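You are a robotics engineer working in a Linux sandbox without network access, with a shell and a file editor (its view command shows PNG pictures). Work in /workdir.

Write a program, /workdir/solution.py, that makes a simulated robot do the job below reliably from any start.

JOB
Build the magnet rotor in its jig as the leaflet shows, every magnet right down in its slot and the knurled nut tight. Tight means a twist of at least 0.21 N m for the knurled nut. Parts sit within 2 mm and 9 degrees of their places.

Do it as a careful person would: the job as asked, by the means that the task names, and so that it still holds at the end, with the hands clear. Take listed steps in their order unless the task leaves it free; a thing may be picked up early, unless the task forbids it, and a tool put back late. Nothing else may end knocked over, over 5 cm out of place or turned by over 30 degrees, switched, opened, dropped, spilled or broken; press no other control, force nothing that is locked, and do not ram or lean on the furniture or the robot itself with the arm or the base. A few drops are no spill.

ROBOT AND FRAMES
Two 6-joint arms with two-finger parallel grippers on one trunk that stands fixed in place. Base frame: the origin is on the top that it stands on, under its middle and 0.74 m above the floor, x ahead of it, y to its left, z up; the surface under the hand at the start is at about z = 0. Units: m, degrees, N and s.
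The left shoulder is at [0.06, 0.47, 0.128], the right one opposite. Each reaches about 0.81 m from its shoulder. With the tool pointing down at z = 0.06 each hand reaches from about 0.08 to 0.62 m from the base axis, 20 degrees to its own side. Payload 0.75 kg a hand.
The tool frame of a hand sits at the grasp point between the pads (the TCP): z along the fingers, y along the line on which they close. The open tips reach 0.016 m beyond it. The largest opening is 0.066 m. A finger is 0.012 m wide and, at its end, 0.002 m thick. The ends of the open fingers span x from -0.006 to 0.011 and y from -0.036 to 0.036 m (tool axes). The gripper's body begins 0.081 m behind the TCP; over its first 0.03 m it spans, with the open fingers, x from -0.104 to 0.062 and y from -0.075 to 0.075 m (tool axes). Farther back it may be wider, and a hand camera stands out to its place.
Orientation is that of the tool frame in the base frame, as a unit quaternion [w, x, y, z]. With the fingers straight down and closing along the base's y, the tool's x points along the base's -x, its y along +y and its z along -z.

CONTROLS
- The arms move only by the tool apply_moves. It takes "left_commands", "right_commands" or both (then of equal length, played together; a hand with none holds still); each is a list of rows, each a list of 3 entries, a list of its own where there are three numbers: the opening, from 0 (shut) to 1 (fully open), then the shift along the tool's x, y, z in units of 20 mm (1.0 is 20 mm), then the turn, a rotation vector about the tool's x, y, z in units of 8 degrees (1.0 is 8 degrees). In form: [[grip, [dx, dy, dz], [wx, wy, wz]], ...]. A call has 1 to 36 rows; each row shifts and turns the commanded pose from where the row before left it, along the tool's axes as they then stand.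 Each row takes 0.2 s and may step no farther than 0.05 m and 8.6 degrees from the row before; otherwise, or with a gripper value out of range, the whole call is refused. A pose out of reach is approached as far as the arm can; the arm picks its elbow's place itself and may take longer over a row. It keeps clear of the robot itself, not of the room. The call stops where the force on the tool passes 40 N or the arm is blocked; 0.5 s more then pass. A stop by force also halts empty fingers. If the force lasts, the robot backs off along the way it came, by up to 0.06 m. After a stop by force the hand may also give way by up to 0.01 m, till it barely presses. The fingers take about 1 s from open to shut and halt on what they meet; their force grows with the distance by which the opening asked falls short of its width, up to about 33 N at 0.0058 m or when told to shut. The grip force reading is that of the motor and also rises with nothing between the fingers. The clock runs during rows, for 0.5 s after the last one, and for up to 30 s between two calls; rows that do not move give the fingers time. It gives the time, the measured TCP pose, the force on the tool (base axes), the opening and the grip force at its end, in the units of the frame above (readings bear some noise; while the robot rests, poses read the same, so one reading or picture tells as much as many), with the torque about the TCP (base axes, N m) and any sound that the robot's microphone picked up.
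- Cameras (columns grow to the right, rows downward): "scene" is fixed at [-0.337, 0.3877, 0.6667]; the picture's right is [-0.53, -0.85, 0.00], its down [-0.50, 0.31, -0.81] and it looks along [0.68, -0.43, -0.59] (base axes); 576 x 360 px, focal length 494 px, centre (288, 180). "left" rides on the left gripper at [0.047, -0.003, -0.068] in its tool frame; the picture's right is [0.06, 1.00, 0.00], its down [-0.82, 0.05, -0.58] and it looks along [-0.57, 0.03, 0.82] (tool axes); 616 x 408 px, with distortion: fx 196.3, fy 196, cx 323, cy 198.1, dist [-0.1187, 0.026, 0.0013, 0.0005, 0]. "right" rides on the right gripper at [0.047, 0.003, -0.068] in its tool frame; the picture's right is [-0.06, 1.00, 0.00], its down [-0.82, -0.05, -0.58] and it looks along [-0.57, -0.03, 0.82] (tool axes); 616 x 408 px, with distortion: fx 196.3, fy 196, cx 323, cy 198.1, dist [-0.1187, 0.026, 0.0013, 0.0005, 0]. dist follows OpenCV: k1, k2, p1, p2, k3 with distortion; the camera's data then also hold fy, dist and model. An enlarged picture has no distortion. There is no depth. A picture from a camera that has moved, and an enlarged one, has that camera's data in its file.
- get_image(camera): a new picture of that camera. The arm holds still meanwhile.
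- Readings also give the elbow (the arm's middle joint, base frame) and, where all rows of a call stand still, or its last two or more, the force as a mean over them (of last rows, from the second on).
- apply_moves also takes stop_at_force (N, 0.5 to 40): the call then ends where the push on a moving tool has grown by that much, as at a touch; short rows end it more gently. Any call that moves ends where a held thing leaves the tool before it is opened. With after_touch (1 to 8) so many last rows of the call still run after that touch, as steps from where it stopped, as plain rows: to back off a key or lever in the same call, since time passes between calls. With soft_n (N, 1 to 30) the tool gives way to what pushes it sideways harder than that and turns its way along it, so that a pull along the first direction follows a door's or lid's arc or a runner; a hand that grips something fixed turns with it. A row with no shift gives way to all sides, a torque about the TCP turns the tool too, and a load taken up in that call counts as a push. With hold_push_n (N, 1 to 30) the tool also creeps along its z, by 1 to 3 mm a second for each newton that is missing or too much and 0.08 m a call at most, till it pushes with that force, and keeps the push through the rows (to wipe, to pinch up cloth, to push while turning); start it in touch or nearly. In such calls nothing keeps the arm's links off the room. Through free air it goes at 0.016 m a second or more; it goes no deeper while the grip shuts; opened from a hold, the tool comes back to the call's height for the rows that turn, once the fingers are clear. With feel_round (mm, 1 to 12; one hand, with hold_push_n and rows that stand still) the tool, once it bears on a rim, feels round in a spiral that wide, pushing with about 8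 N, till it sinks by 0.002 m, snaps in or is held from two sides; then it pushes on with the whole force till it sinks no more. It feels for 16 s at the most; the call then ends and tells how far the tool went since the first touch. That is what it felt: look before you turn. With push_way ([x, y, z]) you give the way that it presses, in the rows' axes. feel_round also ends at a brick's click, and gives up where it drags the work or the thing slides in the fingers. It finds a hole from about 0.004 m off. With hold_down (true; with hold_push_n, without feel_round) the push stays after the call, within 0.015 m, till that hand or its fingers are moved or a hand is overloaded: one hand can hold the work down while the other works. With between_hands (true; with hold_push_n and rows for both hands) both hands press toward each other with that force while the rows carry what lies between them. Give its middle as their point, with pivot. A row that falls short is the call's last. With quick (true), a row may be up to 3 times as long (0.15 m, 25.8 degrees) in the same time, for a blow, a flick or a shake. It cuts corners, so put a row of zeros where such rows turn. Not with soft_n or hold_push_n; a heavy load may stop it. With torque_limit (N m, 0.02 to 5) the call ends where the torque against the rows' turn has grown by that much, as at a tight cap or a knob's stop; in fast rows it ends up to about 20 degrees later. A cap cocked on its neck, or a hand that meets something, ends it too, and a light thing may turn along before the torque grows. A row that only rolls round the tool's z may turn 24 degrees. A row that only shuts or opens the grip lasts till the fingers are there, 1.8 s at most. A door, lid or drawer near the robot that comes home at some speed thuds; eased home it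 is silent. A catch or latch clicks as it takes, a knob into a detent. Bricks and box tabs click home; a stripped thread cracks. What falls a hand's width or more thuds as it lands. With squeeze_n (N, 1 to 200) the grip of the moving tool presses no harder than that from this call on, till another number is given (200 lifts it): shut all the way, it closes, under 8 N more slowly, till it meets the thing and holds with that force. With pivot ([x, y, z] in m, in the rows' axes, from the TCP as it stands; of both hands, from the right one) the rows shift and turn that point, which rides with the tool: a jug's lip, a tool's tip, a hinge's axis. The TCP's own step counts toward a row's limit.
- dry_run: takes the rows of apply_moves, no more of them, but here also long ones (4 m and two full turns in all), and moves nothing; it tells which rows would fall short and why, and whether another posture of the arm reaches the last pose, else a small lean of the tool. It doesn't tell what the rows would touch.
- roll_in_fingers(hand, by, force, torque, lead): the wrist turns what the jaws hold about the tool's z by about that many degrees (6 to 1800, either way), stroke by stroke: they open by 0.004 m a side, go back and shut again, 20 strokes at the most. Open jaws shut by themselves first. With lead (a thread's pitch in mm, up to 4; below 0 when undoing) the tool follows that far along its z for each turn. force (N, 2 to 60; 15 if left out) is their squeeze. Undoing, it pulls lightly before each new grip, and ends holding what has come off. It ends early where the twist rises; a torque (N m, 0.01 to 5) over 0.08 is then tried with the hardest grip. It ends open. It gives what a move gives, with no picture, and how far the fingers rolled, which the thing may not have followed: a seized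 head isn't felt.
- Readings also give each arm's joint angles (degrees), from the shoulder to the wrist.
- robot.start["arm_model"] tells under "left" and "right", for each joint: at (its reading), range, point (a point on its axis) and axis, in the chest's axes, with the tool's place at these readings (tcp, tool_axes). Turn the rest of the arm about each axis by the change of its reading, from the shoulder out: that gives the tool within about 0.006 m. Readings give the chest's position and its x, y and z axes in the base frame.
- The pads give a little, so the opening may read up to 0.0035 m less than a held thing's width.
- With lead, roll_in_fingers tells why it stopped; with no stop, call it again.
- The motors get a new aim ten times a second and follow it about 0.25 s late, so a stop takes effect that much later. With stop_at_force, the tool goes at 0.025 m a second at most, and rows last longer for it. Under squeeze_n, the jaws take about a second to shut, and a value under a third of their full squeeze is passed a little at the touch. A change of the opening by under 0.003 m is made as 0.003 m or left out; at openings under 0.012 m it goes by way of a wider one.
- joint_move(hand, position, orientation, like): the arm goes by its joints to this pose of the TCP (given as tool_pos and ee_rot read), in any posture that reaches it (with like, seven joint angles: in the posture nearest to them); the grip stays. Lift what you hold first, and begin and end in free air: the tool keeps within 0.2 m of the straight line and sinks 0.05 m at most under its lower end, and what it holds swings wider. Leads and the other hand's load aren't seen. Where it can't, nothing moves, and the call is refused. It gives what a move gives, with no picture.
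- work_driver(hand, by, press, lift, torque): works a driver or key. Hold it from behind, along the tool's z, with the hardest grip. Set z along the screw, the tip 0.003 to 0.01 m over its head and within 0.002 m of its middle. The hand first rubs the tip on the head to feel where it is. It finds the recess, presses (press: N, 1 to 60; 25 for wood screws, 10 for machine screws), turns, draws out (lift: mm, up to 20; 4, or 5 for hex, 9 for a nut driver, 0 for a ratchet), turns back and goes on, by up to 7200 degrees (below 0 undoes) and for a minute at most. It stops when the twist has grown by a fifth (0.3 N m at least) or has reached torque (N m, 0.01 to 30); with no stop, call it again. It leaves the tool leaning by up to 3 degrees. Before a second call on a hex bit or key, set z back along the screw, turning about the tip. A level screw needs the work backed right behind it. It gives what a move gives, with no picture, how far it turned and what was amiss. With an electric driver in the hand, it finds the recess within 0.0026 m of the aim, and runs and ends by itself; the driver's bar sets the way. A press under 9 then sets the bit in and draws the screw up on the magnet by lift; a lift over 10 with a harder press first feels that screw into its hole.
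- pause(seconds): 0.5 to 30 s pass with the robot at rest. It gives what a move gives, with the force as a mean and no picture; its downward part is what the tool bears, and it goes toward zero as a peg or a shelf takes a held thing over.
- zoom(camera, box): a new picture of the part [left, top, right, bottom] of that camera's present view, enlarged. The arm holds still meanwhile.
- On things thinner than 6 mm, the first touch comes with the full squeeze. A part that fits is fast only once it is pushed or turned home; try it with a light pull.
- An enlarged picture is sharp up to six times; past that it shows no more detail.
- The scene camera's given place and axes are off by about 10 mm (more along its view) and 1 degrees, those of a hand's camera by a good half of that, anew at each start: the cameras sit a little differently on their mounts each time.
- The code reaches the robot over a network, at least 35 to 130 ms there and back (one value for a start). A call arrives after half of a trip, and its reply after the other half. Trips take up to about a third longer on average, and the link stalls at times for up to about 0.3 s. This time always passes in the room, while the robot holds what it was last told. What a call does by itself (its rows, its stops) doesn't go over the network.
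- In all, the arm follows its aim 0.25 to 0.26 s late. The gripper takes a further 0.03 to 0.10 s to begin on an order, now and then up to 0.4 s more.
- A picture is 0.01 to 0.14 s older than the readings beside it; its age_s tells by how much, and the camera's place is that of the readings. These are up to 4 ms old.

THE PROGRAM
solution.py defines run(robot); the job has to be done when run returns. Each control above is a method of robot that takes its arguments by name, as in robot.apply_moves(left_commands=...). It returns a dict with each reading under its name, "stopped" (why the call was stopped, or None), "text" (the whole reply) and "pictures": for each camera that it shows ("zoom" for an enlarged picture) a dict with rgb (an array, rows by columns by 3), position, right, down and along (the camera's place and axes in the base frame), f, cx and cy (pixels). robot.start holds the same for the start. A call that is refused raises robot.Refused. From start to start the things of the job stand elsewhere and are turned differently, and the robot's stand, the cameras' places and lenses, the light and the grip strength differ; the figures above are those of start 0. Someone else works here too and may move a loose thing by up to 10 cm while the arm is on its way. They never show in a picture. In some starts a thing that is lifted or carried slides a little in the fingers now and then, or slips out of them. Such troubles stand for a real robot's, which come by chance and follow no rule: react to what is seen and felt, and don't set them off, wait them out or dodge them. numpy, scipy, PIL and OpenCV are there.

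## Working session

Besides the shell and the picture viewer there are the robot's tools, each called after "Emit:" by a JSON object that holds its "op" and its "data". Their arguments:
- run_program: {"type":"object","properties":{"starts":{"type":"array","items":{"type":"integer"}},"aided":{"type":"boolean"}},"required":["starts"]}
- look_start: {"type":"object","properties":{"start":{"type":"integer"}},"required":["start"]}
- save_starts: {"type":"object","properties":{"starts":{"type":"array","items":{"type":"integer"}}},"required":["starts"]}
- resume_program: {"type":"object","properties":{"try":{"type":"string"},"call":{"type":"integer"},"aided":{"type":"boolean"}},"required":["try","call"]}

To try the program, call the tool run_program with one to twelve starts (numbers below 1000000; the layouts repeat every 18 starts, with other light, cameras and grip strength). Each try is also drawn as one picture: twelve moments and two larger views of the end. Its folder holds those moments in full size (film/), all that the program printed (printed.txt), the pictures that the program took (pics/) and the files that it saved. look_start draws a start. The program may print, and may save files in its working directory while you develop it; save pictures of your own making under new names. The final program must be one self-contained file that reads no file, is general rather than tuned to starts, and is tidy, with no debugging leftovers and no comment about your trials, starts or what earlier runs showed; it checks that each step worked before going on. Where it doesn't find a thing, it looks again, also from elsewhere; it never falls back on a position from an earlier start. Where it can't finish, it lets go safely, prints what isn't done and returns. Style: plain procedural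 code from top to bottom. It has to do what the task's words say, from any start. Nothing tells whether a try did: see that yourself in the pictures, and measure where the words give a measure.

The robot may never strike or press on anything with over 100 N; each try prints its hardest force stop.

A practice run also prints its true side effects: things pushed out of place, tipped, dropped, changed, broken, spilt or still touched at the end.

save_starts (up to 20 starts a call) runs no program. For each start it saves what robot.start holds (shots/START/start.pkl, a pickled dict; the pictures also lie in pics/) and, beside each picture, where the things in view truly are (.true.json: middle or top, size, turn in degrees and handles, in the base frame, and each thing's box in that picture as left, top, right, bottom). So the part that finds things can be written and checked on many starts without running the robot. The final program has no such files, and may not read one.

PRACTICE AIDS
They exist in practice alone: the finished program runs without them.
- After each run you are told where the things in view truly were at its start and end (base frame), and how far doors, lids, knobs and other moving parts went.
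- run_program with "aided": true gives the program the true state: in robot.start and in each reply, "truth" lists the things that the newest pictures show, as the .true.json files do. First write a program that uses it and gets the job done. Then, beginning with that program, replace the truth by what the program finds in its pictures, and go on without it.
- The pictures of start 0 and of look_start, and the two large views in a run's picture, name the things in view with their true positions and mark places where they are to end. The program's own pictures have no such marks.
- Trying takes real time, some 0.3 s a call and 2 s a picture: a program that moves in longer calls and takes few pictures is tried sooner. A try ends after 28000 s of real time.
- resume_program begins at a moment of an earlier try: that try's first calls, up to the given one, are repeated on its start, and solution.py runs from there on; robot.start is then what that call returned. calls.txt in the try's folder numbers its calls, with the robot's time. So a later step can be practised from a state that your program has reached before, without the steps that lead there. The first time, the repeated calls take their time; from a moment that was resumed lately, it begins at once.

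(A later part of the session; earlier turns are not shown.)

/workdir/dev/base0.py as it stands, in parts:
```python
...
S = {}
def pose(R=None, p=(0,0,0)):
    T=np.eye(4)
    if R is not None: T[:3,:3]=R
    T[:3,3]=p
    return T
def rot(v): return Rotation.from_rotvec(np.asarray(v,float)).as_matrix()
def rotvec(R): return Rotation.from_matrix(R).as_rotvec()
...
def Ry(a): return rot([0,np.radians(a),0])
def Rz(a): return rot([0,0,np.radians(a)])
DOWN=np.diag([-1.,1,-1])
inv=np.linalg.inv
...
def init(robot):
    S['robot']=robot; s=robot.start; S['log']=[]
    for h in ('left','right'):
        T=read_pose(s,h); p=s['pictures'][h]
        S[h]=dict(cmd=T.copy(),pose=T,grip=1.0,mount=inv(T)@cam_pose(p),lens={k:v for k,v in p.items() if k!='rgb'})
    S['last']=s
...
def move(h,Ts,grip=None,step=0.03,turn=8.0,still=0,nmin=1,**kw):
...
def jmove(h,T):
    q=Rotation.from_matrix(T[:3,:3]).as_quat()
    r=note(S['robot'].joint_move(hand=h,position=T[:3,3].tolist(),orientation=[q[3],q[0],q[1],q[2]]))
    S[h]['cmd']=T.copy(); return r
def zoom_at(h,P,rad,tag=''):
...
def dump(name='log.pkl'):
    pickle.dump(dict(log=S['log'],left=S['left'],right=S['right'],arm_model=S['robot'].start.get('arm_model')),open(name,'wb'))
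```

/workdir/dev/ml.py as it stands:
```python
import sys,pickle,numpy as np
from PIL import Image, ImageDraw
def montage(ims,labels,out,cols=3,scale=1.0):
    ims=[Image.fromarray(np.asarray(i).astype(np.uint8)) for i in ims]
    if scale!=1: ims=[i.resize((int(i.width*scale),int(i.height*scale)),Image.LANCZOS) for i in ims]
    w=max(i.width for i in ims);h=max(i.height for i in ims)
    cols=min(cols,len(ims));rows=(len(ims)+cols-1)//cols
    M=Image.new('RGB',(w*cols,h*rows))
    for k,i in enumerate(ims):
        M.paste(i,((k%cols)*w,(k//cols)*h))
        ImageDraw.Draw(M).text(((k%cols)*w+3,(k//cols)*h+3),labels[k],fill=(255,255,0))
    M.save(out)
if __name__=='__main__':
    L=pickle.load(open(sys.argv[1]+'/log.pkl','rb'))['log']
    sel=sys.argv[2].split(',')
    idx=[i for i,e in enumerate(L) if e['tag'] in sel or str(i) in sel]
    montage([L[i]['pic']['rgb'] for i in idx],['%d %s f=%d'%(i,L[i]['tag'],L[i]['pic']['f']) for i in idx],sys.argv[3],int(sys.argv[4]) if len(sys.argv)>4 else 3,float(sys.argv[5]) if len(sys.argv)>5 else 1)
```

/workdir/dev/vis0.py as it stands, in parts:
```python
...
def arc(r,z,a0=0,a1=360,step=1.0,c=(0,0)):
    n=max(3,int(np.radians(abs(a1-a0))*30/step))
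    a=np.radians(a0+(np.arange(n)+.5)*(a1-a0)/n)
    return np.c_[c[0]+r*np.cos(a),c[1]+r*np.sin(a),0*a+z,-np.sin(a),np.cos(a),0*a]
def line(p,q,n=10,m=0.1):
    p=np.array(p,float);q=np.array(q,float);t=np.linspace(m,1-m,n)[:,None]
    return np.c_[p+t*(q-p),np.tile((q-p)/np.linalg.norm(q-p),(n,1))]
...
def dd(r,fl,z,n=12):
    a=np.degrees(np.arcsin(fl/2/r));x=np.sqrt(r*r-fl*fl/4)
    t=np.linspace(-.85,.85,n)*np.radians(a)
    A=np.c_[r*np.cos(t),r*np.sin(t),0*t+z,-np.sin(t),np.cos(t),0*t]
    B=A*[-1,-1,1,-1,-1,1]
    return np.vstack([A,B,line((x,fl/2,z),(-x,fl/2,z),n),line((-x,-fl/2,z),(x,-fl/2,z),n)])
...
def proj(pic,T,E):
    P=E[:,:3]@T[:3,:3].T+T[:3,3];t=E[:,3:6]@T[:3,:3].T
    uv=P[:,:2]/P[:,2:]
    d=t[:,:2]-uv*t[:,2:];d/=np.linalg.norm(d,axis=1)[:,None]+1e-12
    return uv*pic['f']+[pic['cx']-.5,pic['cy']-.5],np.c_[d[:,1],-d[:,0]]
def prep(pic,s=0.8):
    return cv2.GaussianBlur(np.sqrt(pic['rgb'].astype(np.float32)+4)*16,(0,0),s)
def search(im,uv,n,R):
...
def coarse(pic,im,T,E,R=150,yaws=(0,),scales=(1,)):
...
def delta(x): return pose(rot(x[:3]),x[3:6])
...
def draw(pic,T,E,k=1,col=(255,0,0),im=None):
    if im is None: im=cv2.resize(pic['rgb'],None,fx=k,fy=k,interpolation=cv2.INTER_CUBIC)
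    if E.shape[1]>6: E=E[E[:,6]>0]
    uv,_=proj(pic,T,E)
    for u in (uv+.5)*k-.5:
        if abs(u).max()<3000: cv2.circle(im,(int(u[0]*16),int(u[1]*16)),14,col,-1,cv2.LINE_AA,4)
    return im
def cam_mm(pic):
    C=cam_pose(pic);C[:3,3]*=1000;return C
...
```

View /workdir/m1.png

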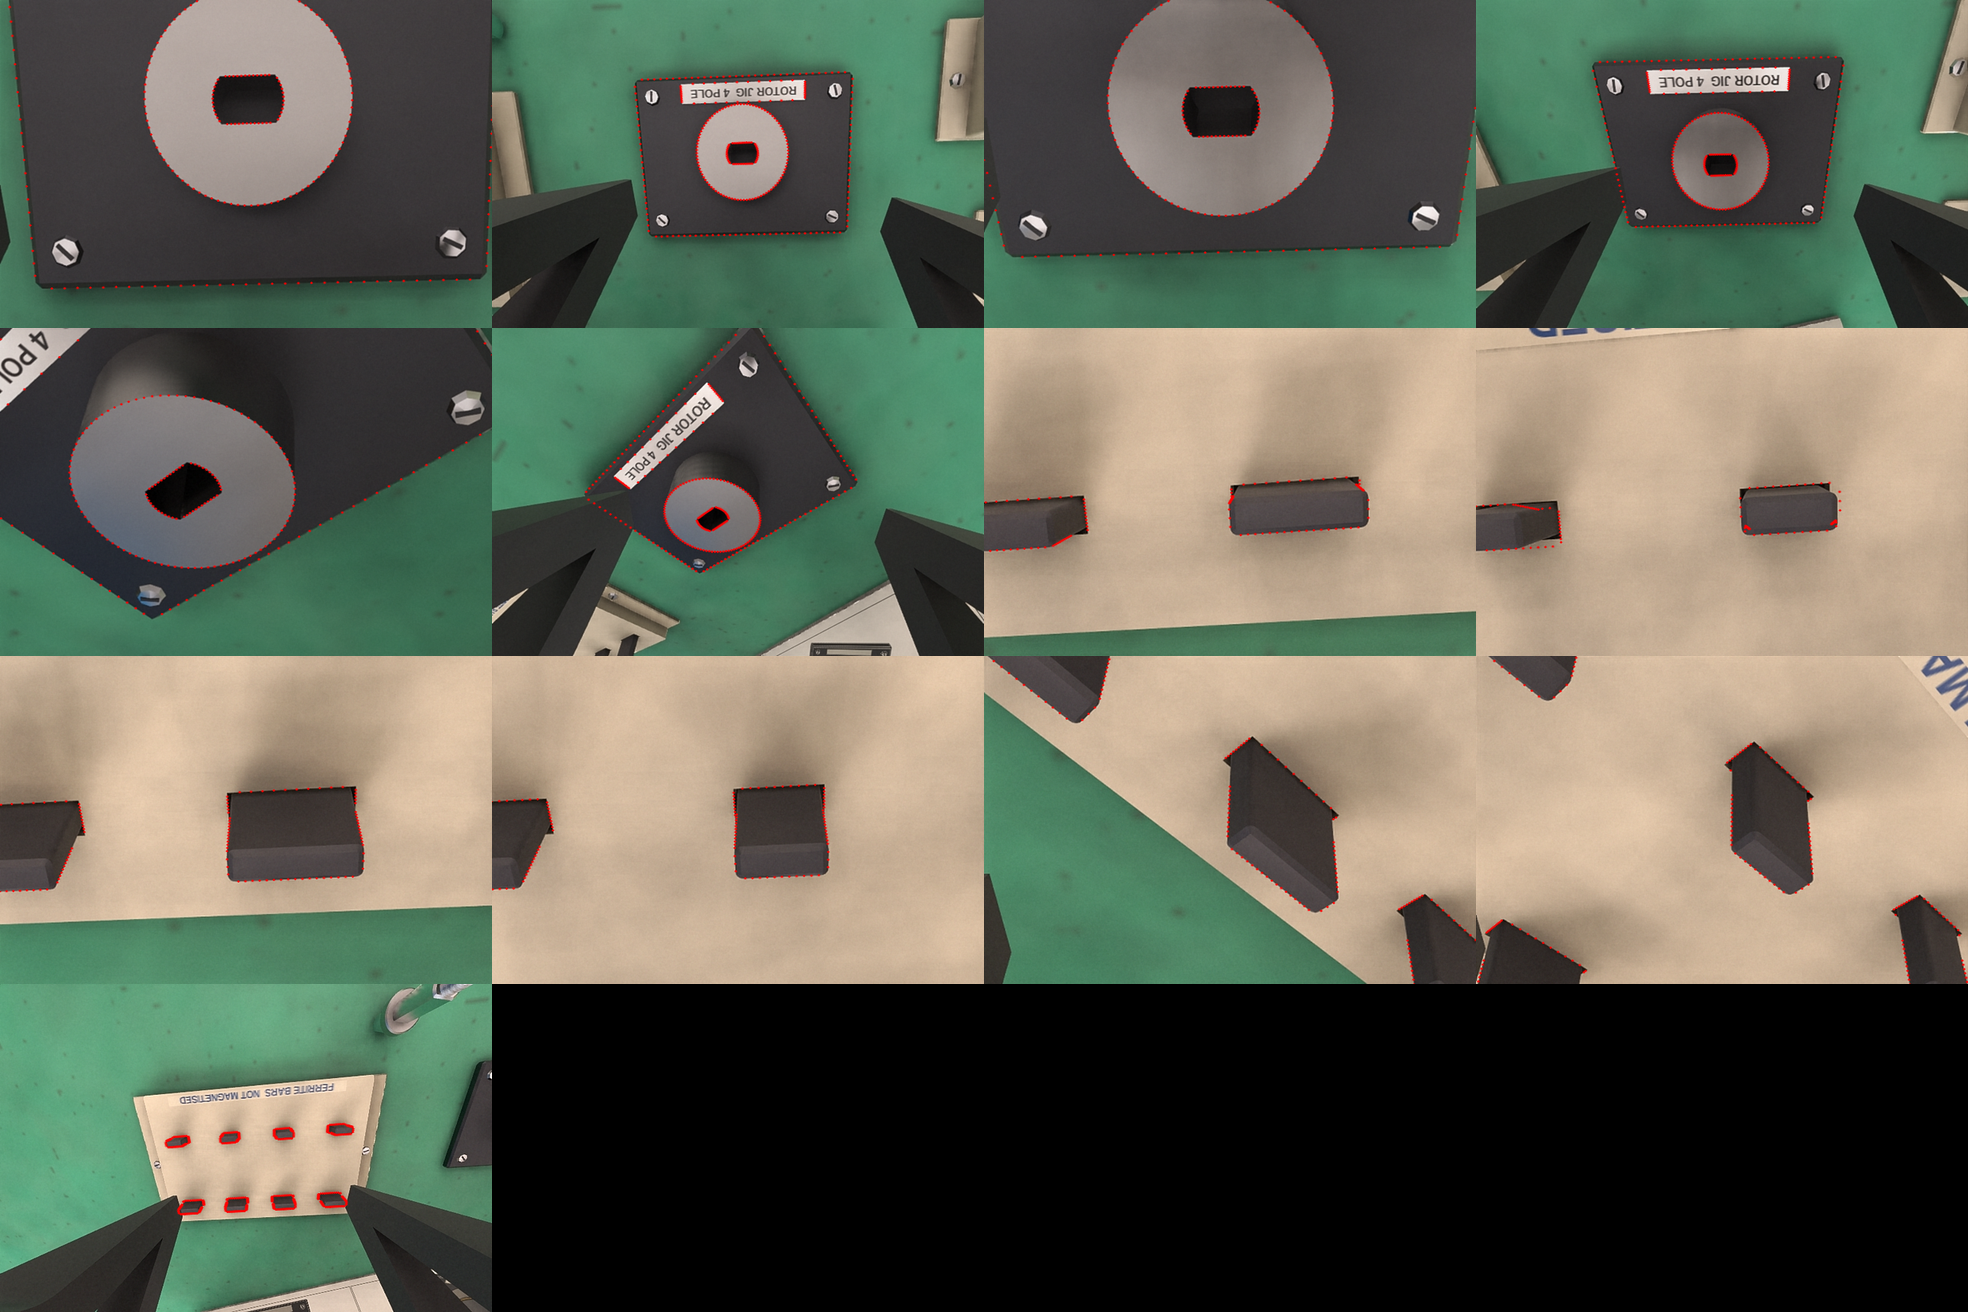

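```bash
cd /workdir; python3 - <<'EOF'
import pickle,sys,numpy as np
sys.path.insert(0,'dev')
from ml import montage
L=pickle.load(open('runs/004_start0/log.pkl','rb'))['log']
idx=[18,21,24,27,30,33]
montage([L[i]['pic']['rgb'][:,200:480] for i in idx],[str(i) for i in idx],'m1.png',6,1.15)
idx=[20,25,28,29,31,32]
montage([L[i]['pic']['rgb'][:,240:500] for i in idx],[str(i) for i in idx],'m2.png',6,1.25)
a=__import__('PIL.Image').Image.open('m1.png');b=__import__('PIL.Image').Image.open('m2.png')
M=__import__('PIL.Image').Image.new('RGB',(max(a.width,b.width),a.height+b.height));M.paste(a,(0,0));M.paste(b,(0,a.height));M.save('m1.png')
EOF
```

```text
(no output)
```

View /workdir/m1.png

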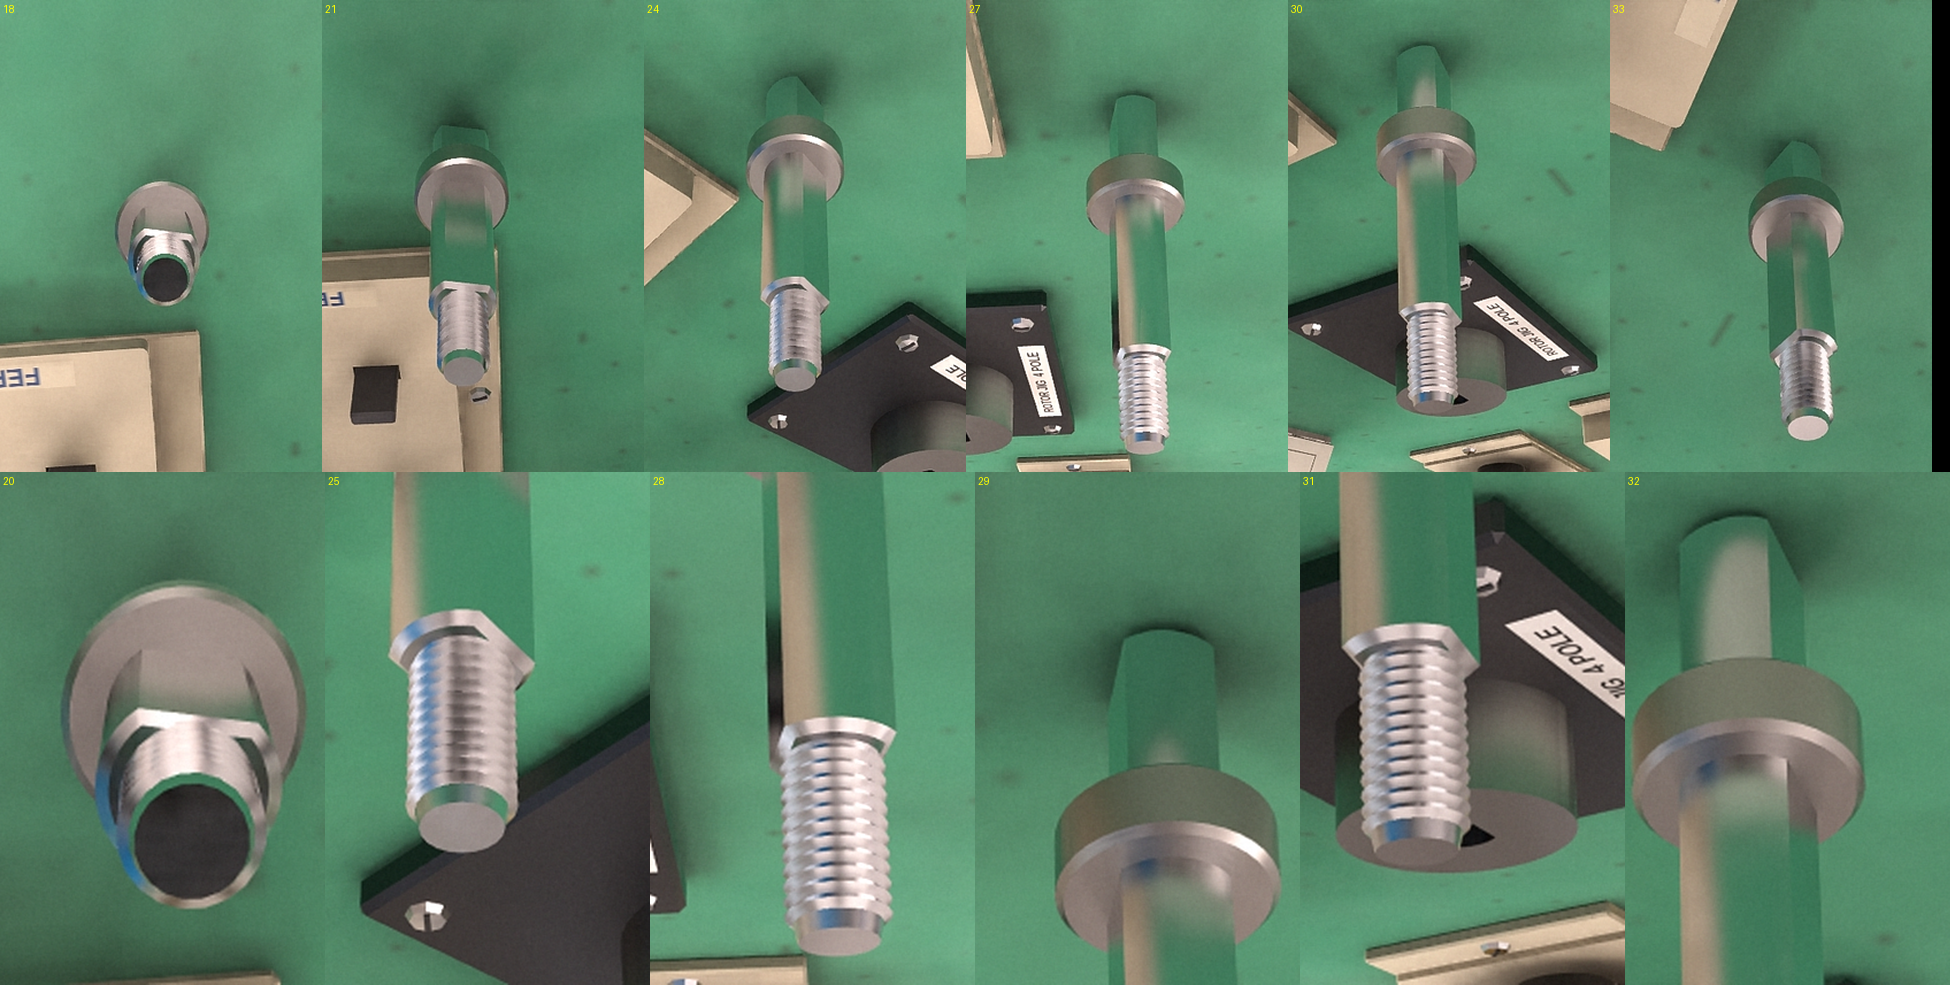

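```bash
cd /workdir; cat >> dev/vis0.py <<'EOF'
def prism(r,z0,z1,fl=None,r1=None,n=40):
    a=np.arange(n)*2*np.pi/n;r1=r if r1 is None else r1;k=(r-r1)/(z1-z0)
    P=np.c_[np.cos(a),np.sin(a),0*a+k,0*a+r*np.cos(np.pi/n)+k*z0]
    P=np.vstack([P,[0,0,1,z1],[0,0,-1,-z0]])
    if fl:P=np.vstack([P,[0,1,0,fl/2],[0,-1,0,fl/2]])
    return P
def hidden(X,eye,solids,eps=0.06):
    out=np.zeros(len(X),bool);D=eye-X
    for P in solids:
        a=X@P[:,:3].T-P[:,3]+eps;b=D@P[:,:3].T;b=np.where(abs(b)<1e-9,1e-9,b);t=-a/b
        lo=np.where(b<0,t,0).max(1).clip(0);hi=np.where(b>0,t,1).min(1).clip(max=1)
        out|=lo<hi
    return out
def sil(r,z0,z1,eye,n=10,fl=None):
    a=np.arctan2(eye[1],eye[0]);d=np.arccos(r/np.hypot(*eye[:2]));E=[]
    for s in(-1,1):
        x,y=r*np.cos(a+s*d),r*np.sin(a+s*d)
        if fl and abs(y)>fl/2: y=np.sign(y)*fl/2;x=np.sign(x)*np.sqrt(r*r-y*y)
        E.append(line((x,y,z0),(x,y,z1),n))
    return np.vstack(E)
def joint_fit2(pics,Ts,model,solids,par,free,Rs=(10,6,4,3,2,2),prior=0.0,same=None):
    par=dict(par);ims=[prep(p) for p in pics];Ts=list(Ts);same=same or list(range(len(Ts)));nT=max(same)+1
    for R in Rs:
        obs=[]
        for p,im,k in zip(pics,ims,same):
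            T=Ts[k];eye=inv(T)[:3,3];E=model(par,eye);uv,n=proj(p,T,E);off,ok,b=search(im,uv,n,R)
            ok&=~hidden(E[:,:3],eye,solids(par));obs.append((uv+off[:,None]*n,n,ok,eye))
        def r1(i,x6,q):
            tg,n,ok,eye=obs[i];uv,_=proj(pics[i],Ts[same[i]]@delta(x6),model(q,eye));return((uv-tg)*n).sum(1)[ok]
        J=[];r=[]
        for i in range(len(pics)):
            r0=r1(i,np.zeros(6),par);Ji=np.zeros((len(r0),6*nT+len(free)))
            for k in range(6):Ji[:,6*same[i]+k]=(r1(i,np.eye(6)[k]*1e-4,par)-r0)/1e-4
            for k,f in enumerate(free):Ji[:,6*nT+k]=(r1(i,np.zeros(6),{**par,f:par[f]+1e-4})-r0)/1e-4
            J.append(Ji);r.append(r0)
        J=np.vstack(J);r=np.concatenate(r);x=np.zeros(J.shape[1])
        P=np.diag(([prior**2+1]*3+[1e-3]*3)*nT+[.3]*len(free))
        for it in range(10):
            e=r+J@x;w=1/(1+(e/(R/5))**2);x=-np.linalg.solve(J.T@(J*w[:,None])+P,J.T@(w*r))
        Ts=[T@delta(x[6*i:6*i+6]) for i,T in enumerate(Ts)];par.update({k:par[k]+x[6*nT+i] for i,k in enumerate(free)})
    print('med res',np.median(abs(e)).round(3),{k:round(float(par[k]),2) for k in free})
    return Ts,par
def visE(model,solids,par,T):
    eye=inv(T)[:3,3];E=model(par,eye);return E[~hidden(E[:,:3],eye,solids(par))]
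EOF
cat > dev/meas3.py <<'EOF'
from vis0 import *
from ml import montage
L=pickle.load(open('../runs/004_start0/log.pkl','rb'))['log']
def shaft(p,eye):
    return np.vstack([dd(p['rt'],p['ft'],0),sil(p['rt'],0,p['z1'],eye,10,p['ft']),arc(11,p['z1'],step=3),arc(11,p['z2']-p['c2'],step=3),arc(11-p['c2'],p['z2'],step=3),
      sil(11,p['z1'],p['z2']-1,eye,6),sil(p['rb'],p['z2'],p['z3']-1,eye,16,p['fb']),dd(p['rb'],p['fb'],p['z3']),sil(p['rth'],p['z3']+2,81,eye,16),arc(p['rtop'],84,step=5),arc(p['rc'],p['zc'],step=5)])
def solids(p): return [prism(p['rt'],0,p['z1'],p['ft']),prism(11,p['z1'],p['z2']-p['c2']),prism(11,p['z2']-p['c2'],p['z2'],r1=11-p['c2']),prism(p['rb'],p['z2'],p['z3'],p['fb']),prism(p['rth']-.3,p['z3'],p['zc']),prism(p['rc'],p['zc'],84,r1=p['rtop'])]
par=dict(rt=6.8,ft=8.5,z1=18,z2=26,c2=.8,rb=6.8,fb=10.3,z3=63.5,rth=4.9,rtop=3.7,rc=4.3,zc=82)
W=pose(Rz(-101),[216,-80,0])
pics=[L[i]['pic'] for i in range(18,36,3)]
Ts=[]
for p in pics:
    T=inv(cam_mm(p))@W
    Ts.append(coarse(p,prep(p),T,visE(shaft,solids,par,T),scales=(.9,.93,.96,1)))
Ts,par=joint_fit2(pics,Ts,shaft,solids,par,[],Rs=(10,8,6),prior=30)
Ts,par=joint_fit2(pics,Ts,shaft,solids,par,list(par),Rs=(8,6,5,4,3,2),prior=10)
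pics=[L[i]['pic'] for i in range(18,36)];same=[i//3 for i in range(18)]
Ts,par=joint_fit2(pics,Ts,shaft,solids,par,list(par),Rs=(4,4,3,3,2,2),prior=10,same=same)
ims=[draw(p,Ts[k],visE(shaft,solids,par,Ts[k]))[:,220:520] for p,k in zip(pics,same)]
for p,T in zip(pics[::3],Ts):
    D=cam_mm(p)@T;print(D[:3,3].round(1),np.degrees(rotvec(D[:3,:3]@W[:3,:3].T)).round(2))
montage([ims[i] for i in range(18) if i%3],['']*18,'../m1.png',6,1)
EOF
cd dev; time python3 meas3.py
```

```text
med res 0.638 {}
med res 0.13 {'rt': 7.06, 'ft': 9.13, 'z1': 19.93, 'z2': 26.44, 'c2': -0.01, 'rb': 6.92, 'fb': 10.72, 'z3': 64.21, 'rth': 4.95, 'rtop': 3.77, 'rc': 4.14, 'zc': 82.22}
med res 0.212 {'rt': 7.03, 'ft': 9.09, 'z1': 20.02, 'z2': 26.56, 'c2': -0.01, 'rb': 6.9, 'fb': 10.67, 'z3': 64.24, 'rth': 4.97, 'rtop': 3.77, 'rc': 4.16, 'zc': 82.24}
[209.9 -70.8  12.5] [1.47 3.51 0.74]
[208.6 -77.6   5.7] [-0.4   2.97  0.56]
[205.3 -83.3   4.1] [-0.78  2.28  0.48]
[208.2 -82.2  10.1] [1.01 1.27 0.04]
[210.  -86.8   2.1] [-0.78  1.28  0.26]
[206.3 -84.1  13.2] [0.99 2.1  0.59]
real	0m5.515s
user	0m6.467s
sys	0m0.359s
```

View /workdir/m1.png

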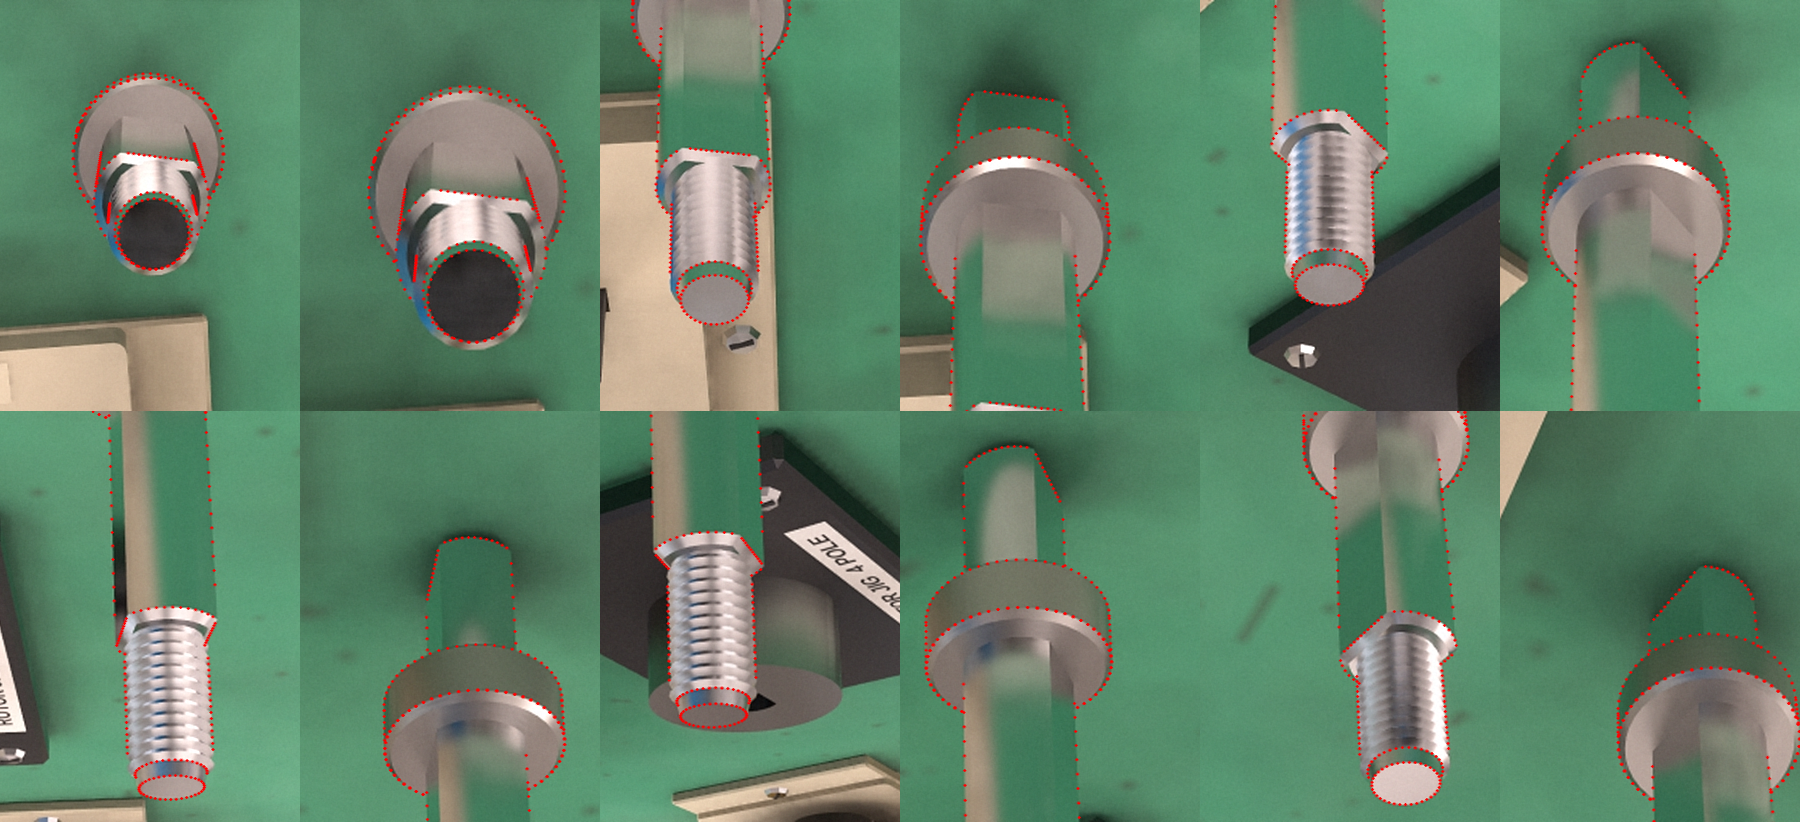

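```bash
cd /workdir
cat >> dev/base0.py <<'EOF'
def zoom_box(h,box,tag):
    a=S[h];r=S['robot'].zoom(camera=h,box=box);p=r['pictures']['zoom']
    S['log'].append(dict(tag=tag,h=h,pic=p,pose=a['pose'].copy(),cmd=a['cmd'].copy(),read={k:v for k,v in S['last'].items() if k not in('pictures','text')},truth=r.get('truth')))
    return p
def rec(h,tag):
    a=S[h];S['log'].append(dict(tag=tag,h=h,pic=None,pose=a['pose'].copy(),cmd=a['cmd'].copy(),read={k:v for k,v in S['last'].items() if k not in('pictures','text')}))
def sh(T,d):
    T=T.copy();T[:3,3]+=np.array(d)/1000;return T
EOF
cat > dev/exp2.py <<'EOF'
def run(robot):
    init(robot)
    jmove('right',pose(DOWN,[0.15,-0.33,0.12]))
    jmove('left',pose(DOWN,[0.13,0.2,0.12]))
    for h in ('left','right'):
        for g in (1,0.6,0.3,0.1,0):
            move(h,S[h]['cmd'],grip=g,still=5)
            zoom_box(h,[190,120,460,300],'fing')
            for s in ((-1,1) if g>0.2 else (0,)):
                P=(S[h]['pose']@[0,s*g*0.033,0.008,1])[:3];zoom_at(h,P,0.018,'tip')
        zoom_box(h,[0,0,616,408],'full')
    # look at the left gripper with the right camera
    move('left',S['left']['cmd'],grip=0.3,still=3)
    jmove('left',pose(DOWN,[0.2,0.05,0.15]))
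    jmove('right',pose(Rz(90)@Ry(-55)@DOWN,[0.2,-0.1,0.2]));move('right',S['right']['cmd'],grip=1,still=5)
    for yaw in (0,-45,-90):
        move('left',pose(Rz(yaw)@DOWN,[0.2,0.05,0.15]),still=2)
        zoom_at('right',[0.2,0.05,0.2],0.1,'side');zoom_at('right',[0.2,0.05,0.16],0.04,'side')
    jmove('right',pose(DOWN,[0.2,-0.33,0.15]))
    h='left';J=[0.29,0.05,0.02]
    T0=pose(DOWN,[0.29,0.05,0.085])
    move(h,[pose(DOWN,[0.2,0.05,0.15]),sh(T0,[0,0,40]),T0],grip=1,still=2);zoom_at(h,J,0.045,'m')
    for ax in range(3):
        for s in [1]*4+[-1]*8+[1]*4:
            move(h,sh(S[h]['cmd'],np.eye(3)[ax]*s*1.5));zoom_at(h,J,0.045,'m')
    for ax in range(3):
        for s in [1]*3+[-1]*6+[1]*3:
            T=S[h]['cmd'];move(h,pose(rot(np.eye(3)[ax]*s*np.radians(.7))@T[:3,:3],T[:3,3]));zoom_at(h,J,0.045,'m')
    dump()
EOF
cat dev/base0.py dev/exp2.py > solution.py
```

```text
(no output)
```

Emit:
{"op": "run_program", "data": {"starts": [0]}}

```text
start 0: the program ran to its end; ended at 132 s after 224 calls; force stops 0; side effects: none; picture: runs/005_start0/film.png
truly, at the start (base frame, m): rotor shaft middle [0.216, -0.08, 0.042], turned -101.0 degrees; brass end plate middle [0.35, 0.309, 0.018], turned -90.0 degrees; brass end plate middle [0.35, 0.221, 0.018], turned -90.0 degrees; slotted rotor core middle [0.436, 0.269, 0.015], turned -115.0 degrees; wide magnet middle [0.343, -0.109, 0.019], turned -90.0 degrees; wide magnet middle [0.343, -0.153, 0.019], turned -90.0 degrees; wide magnet middle [0.343, -0.197, 0.019], turned -90.0 degrees; wide magnet middle [0.343, -0.241, 0.019], turned -90.0 degrees; narrow magnet middle [0.283, -0.109, 0.019], turned -90.0 degrees; narrow magnet middle [0.283, -0.153, 0.019], turned -90.0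 degrees; narrow magnet middle [0.283, -0.197, 0.019], turned -90.0 degrees; narrow magnet middle [0.283, -0.241, 0.019], turned -90.0 degrees; knurled nut middle [0.266, 0.314, 0.008], turned 48.0 degrees; leaflet middle [0.552, -0.047, 0.133], turned -74.0 degrees
truly, at the end (base frame, m): rotor shaft middle [0.216, -0.08, 0.042], turned -101.0 degrees; brass end plate middle [0.35, 0.309, 0.018], turned -90.0 degrees; brass end plate middle [0.35, 0.221, 0.018], turned -90.0 degrees; slotted rotor core middle [0.436, 0.269, 0.015], turned -115.0 degrees; wide magnet middle [0.343, -0.109, 0.019], turned -90.0 degrees; wide magnet middle [0.343, -0.153, 0.019], turned -90.0 degrees; wide magnet middle [0.343, -0.197, 0.019], turned -90.0 degrees; wide magnet middle [0.343, -0.241, 0.019], turned -90.0 degrees; narrow magnet middle [0.283, -0.109, 0.019], turned -90.0 degrees; narrow magnet middle [0.283, -0.153, 0.019], turned -90.0 degrees; narrow magnet middle [0.283, -0.197, 0.019], turned -90.0 degrees; narrow magnet middle [0.283, -0.241, 0.019], turned -90.0 degrees; knurled nut middle [0.266, 0.314, 0.008], turned 48.0 degrees; leaflet middle [0.552, -0.047, 0.133], turned -74.0 degrees
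```

```bash
cd /workdir; python3 dev/ml.py runs/005_start0 0,1,2,3,5,6,9,10,11,12,13,27 m1.png 4 .8;  python3 dev/ml.py runs/005_start0 side m2.png 3 .9
```

```text
(no output)
```

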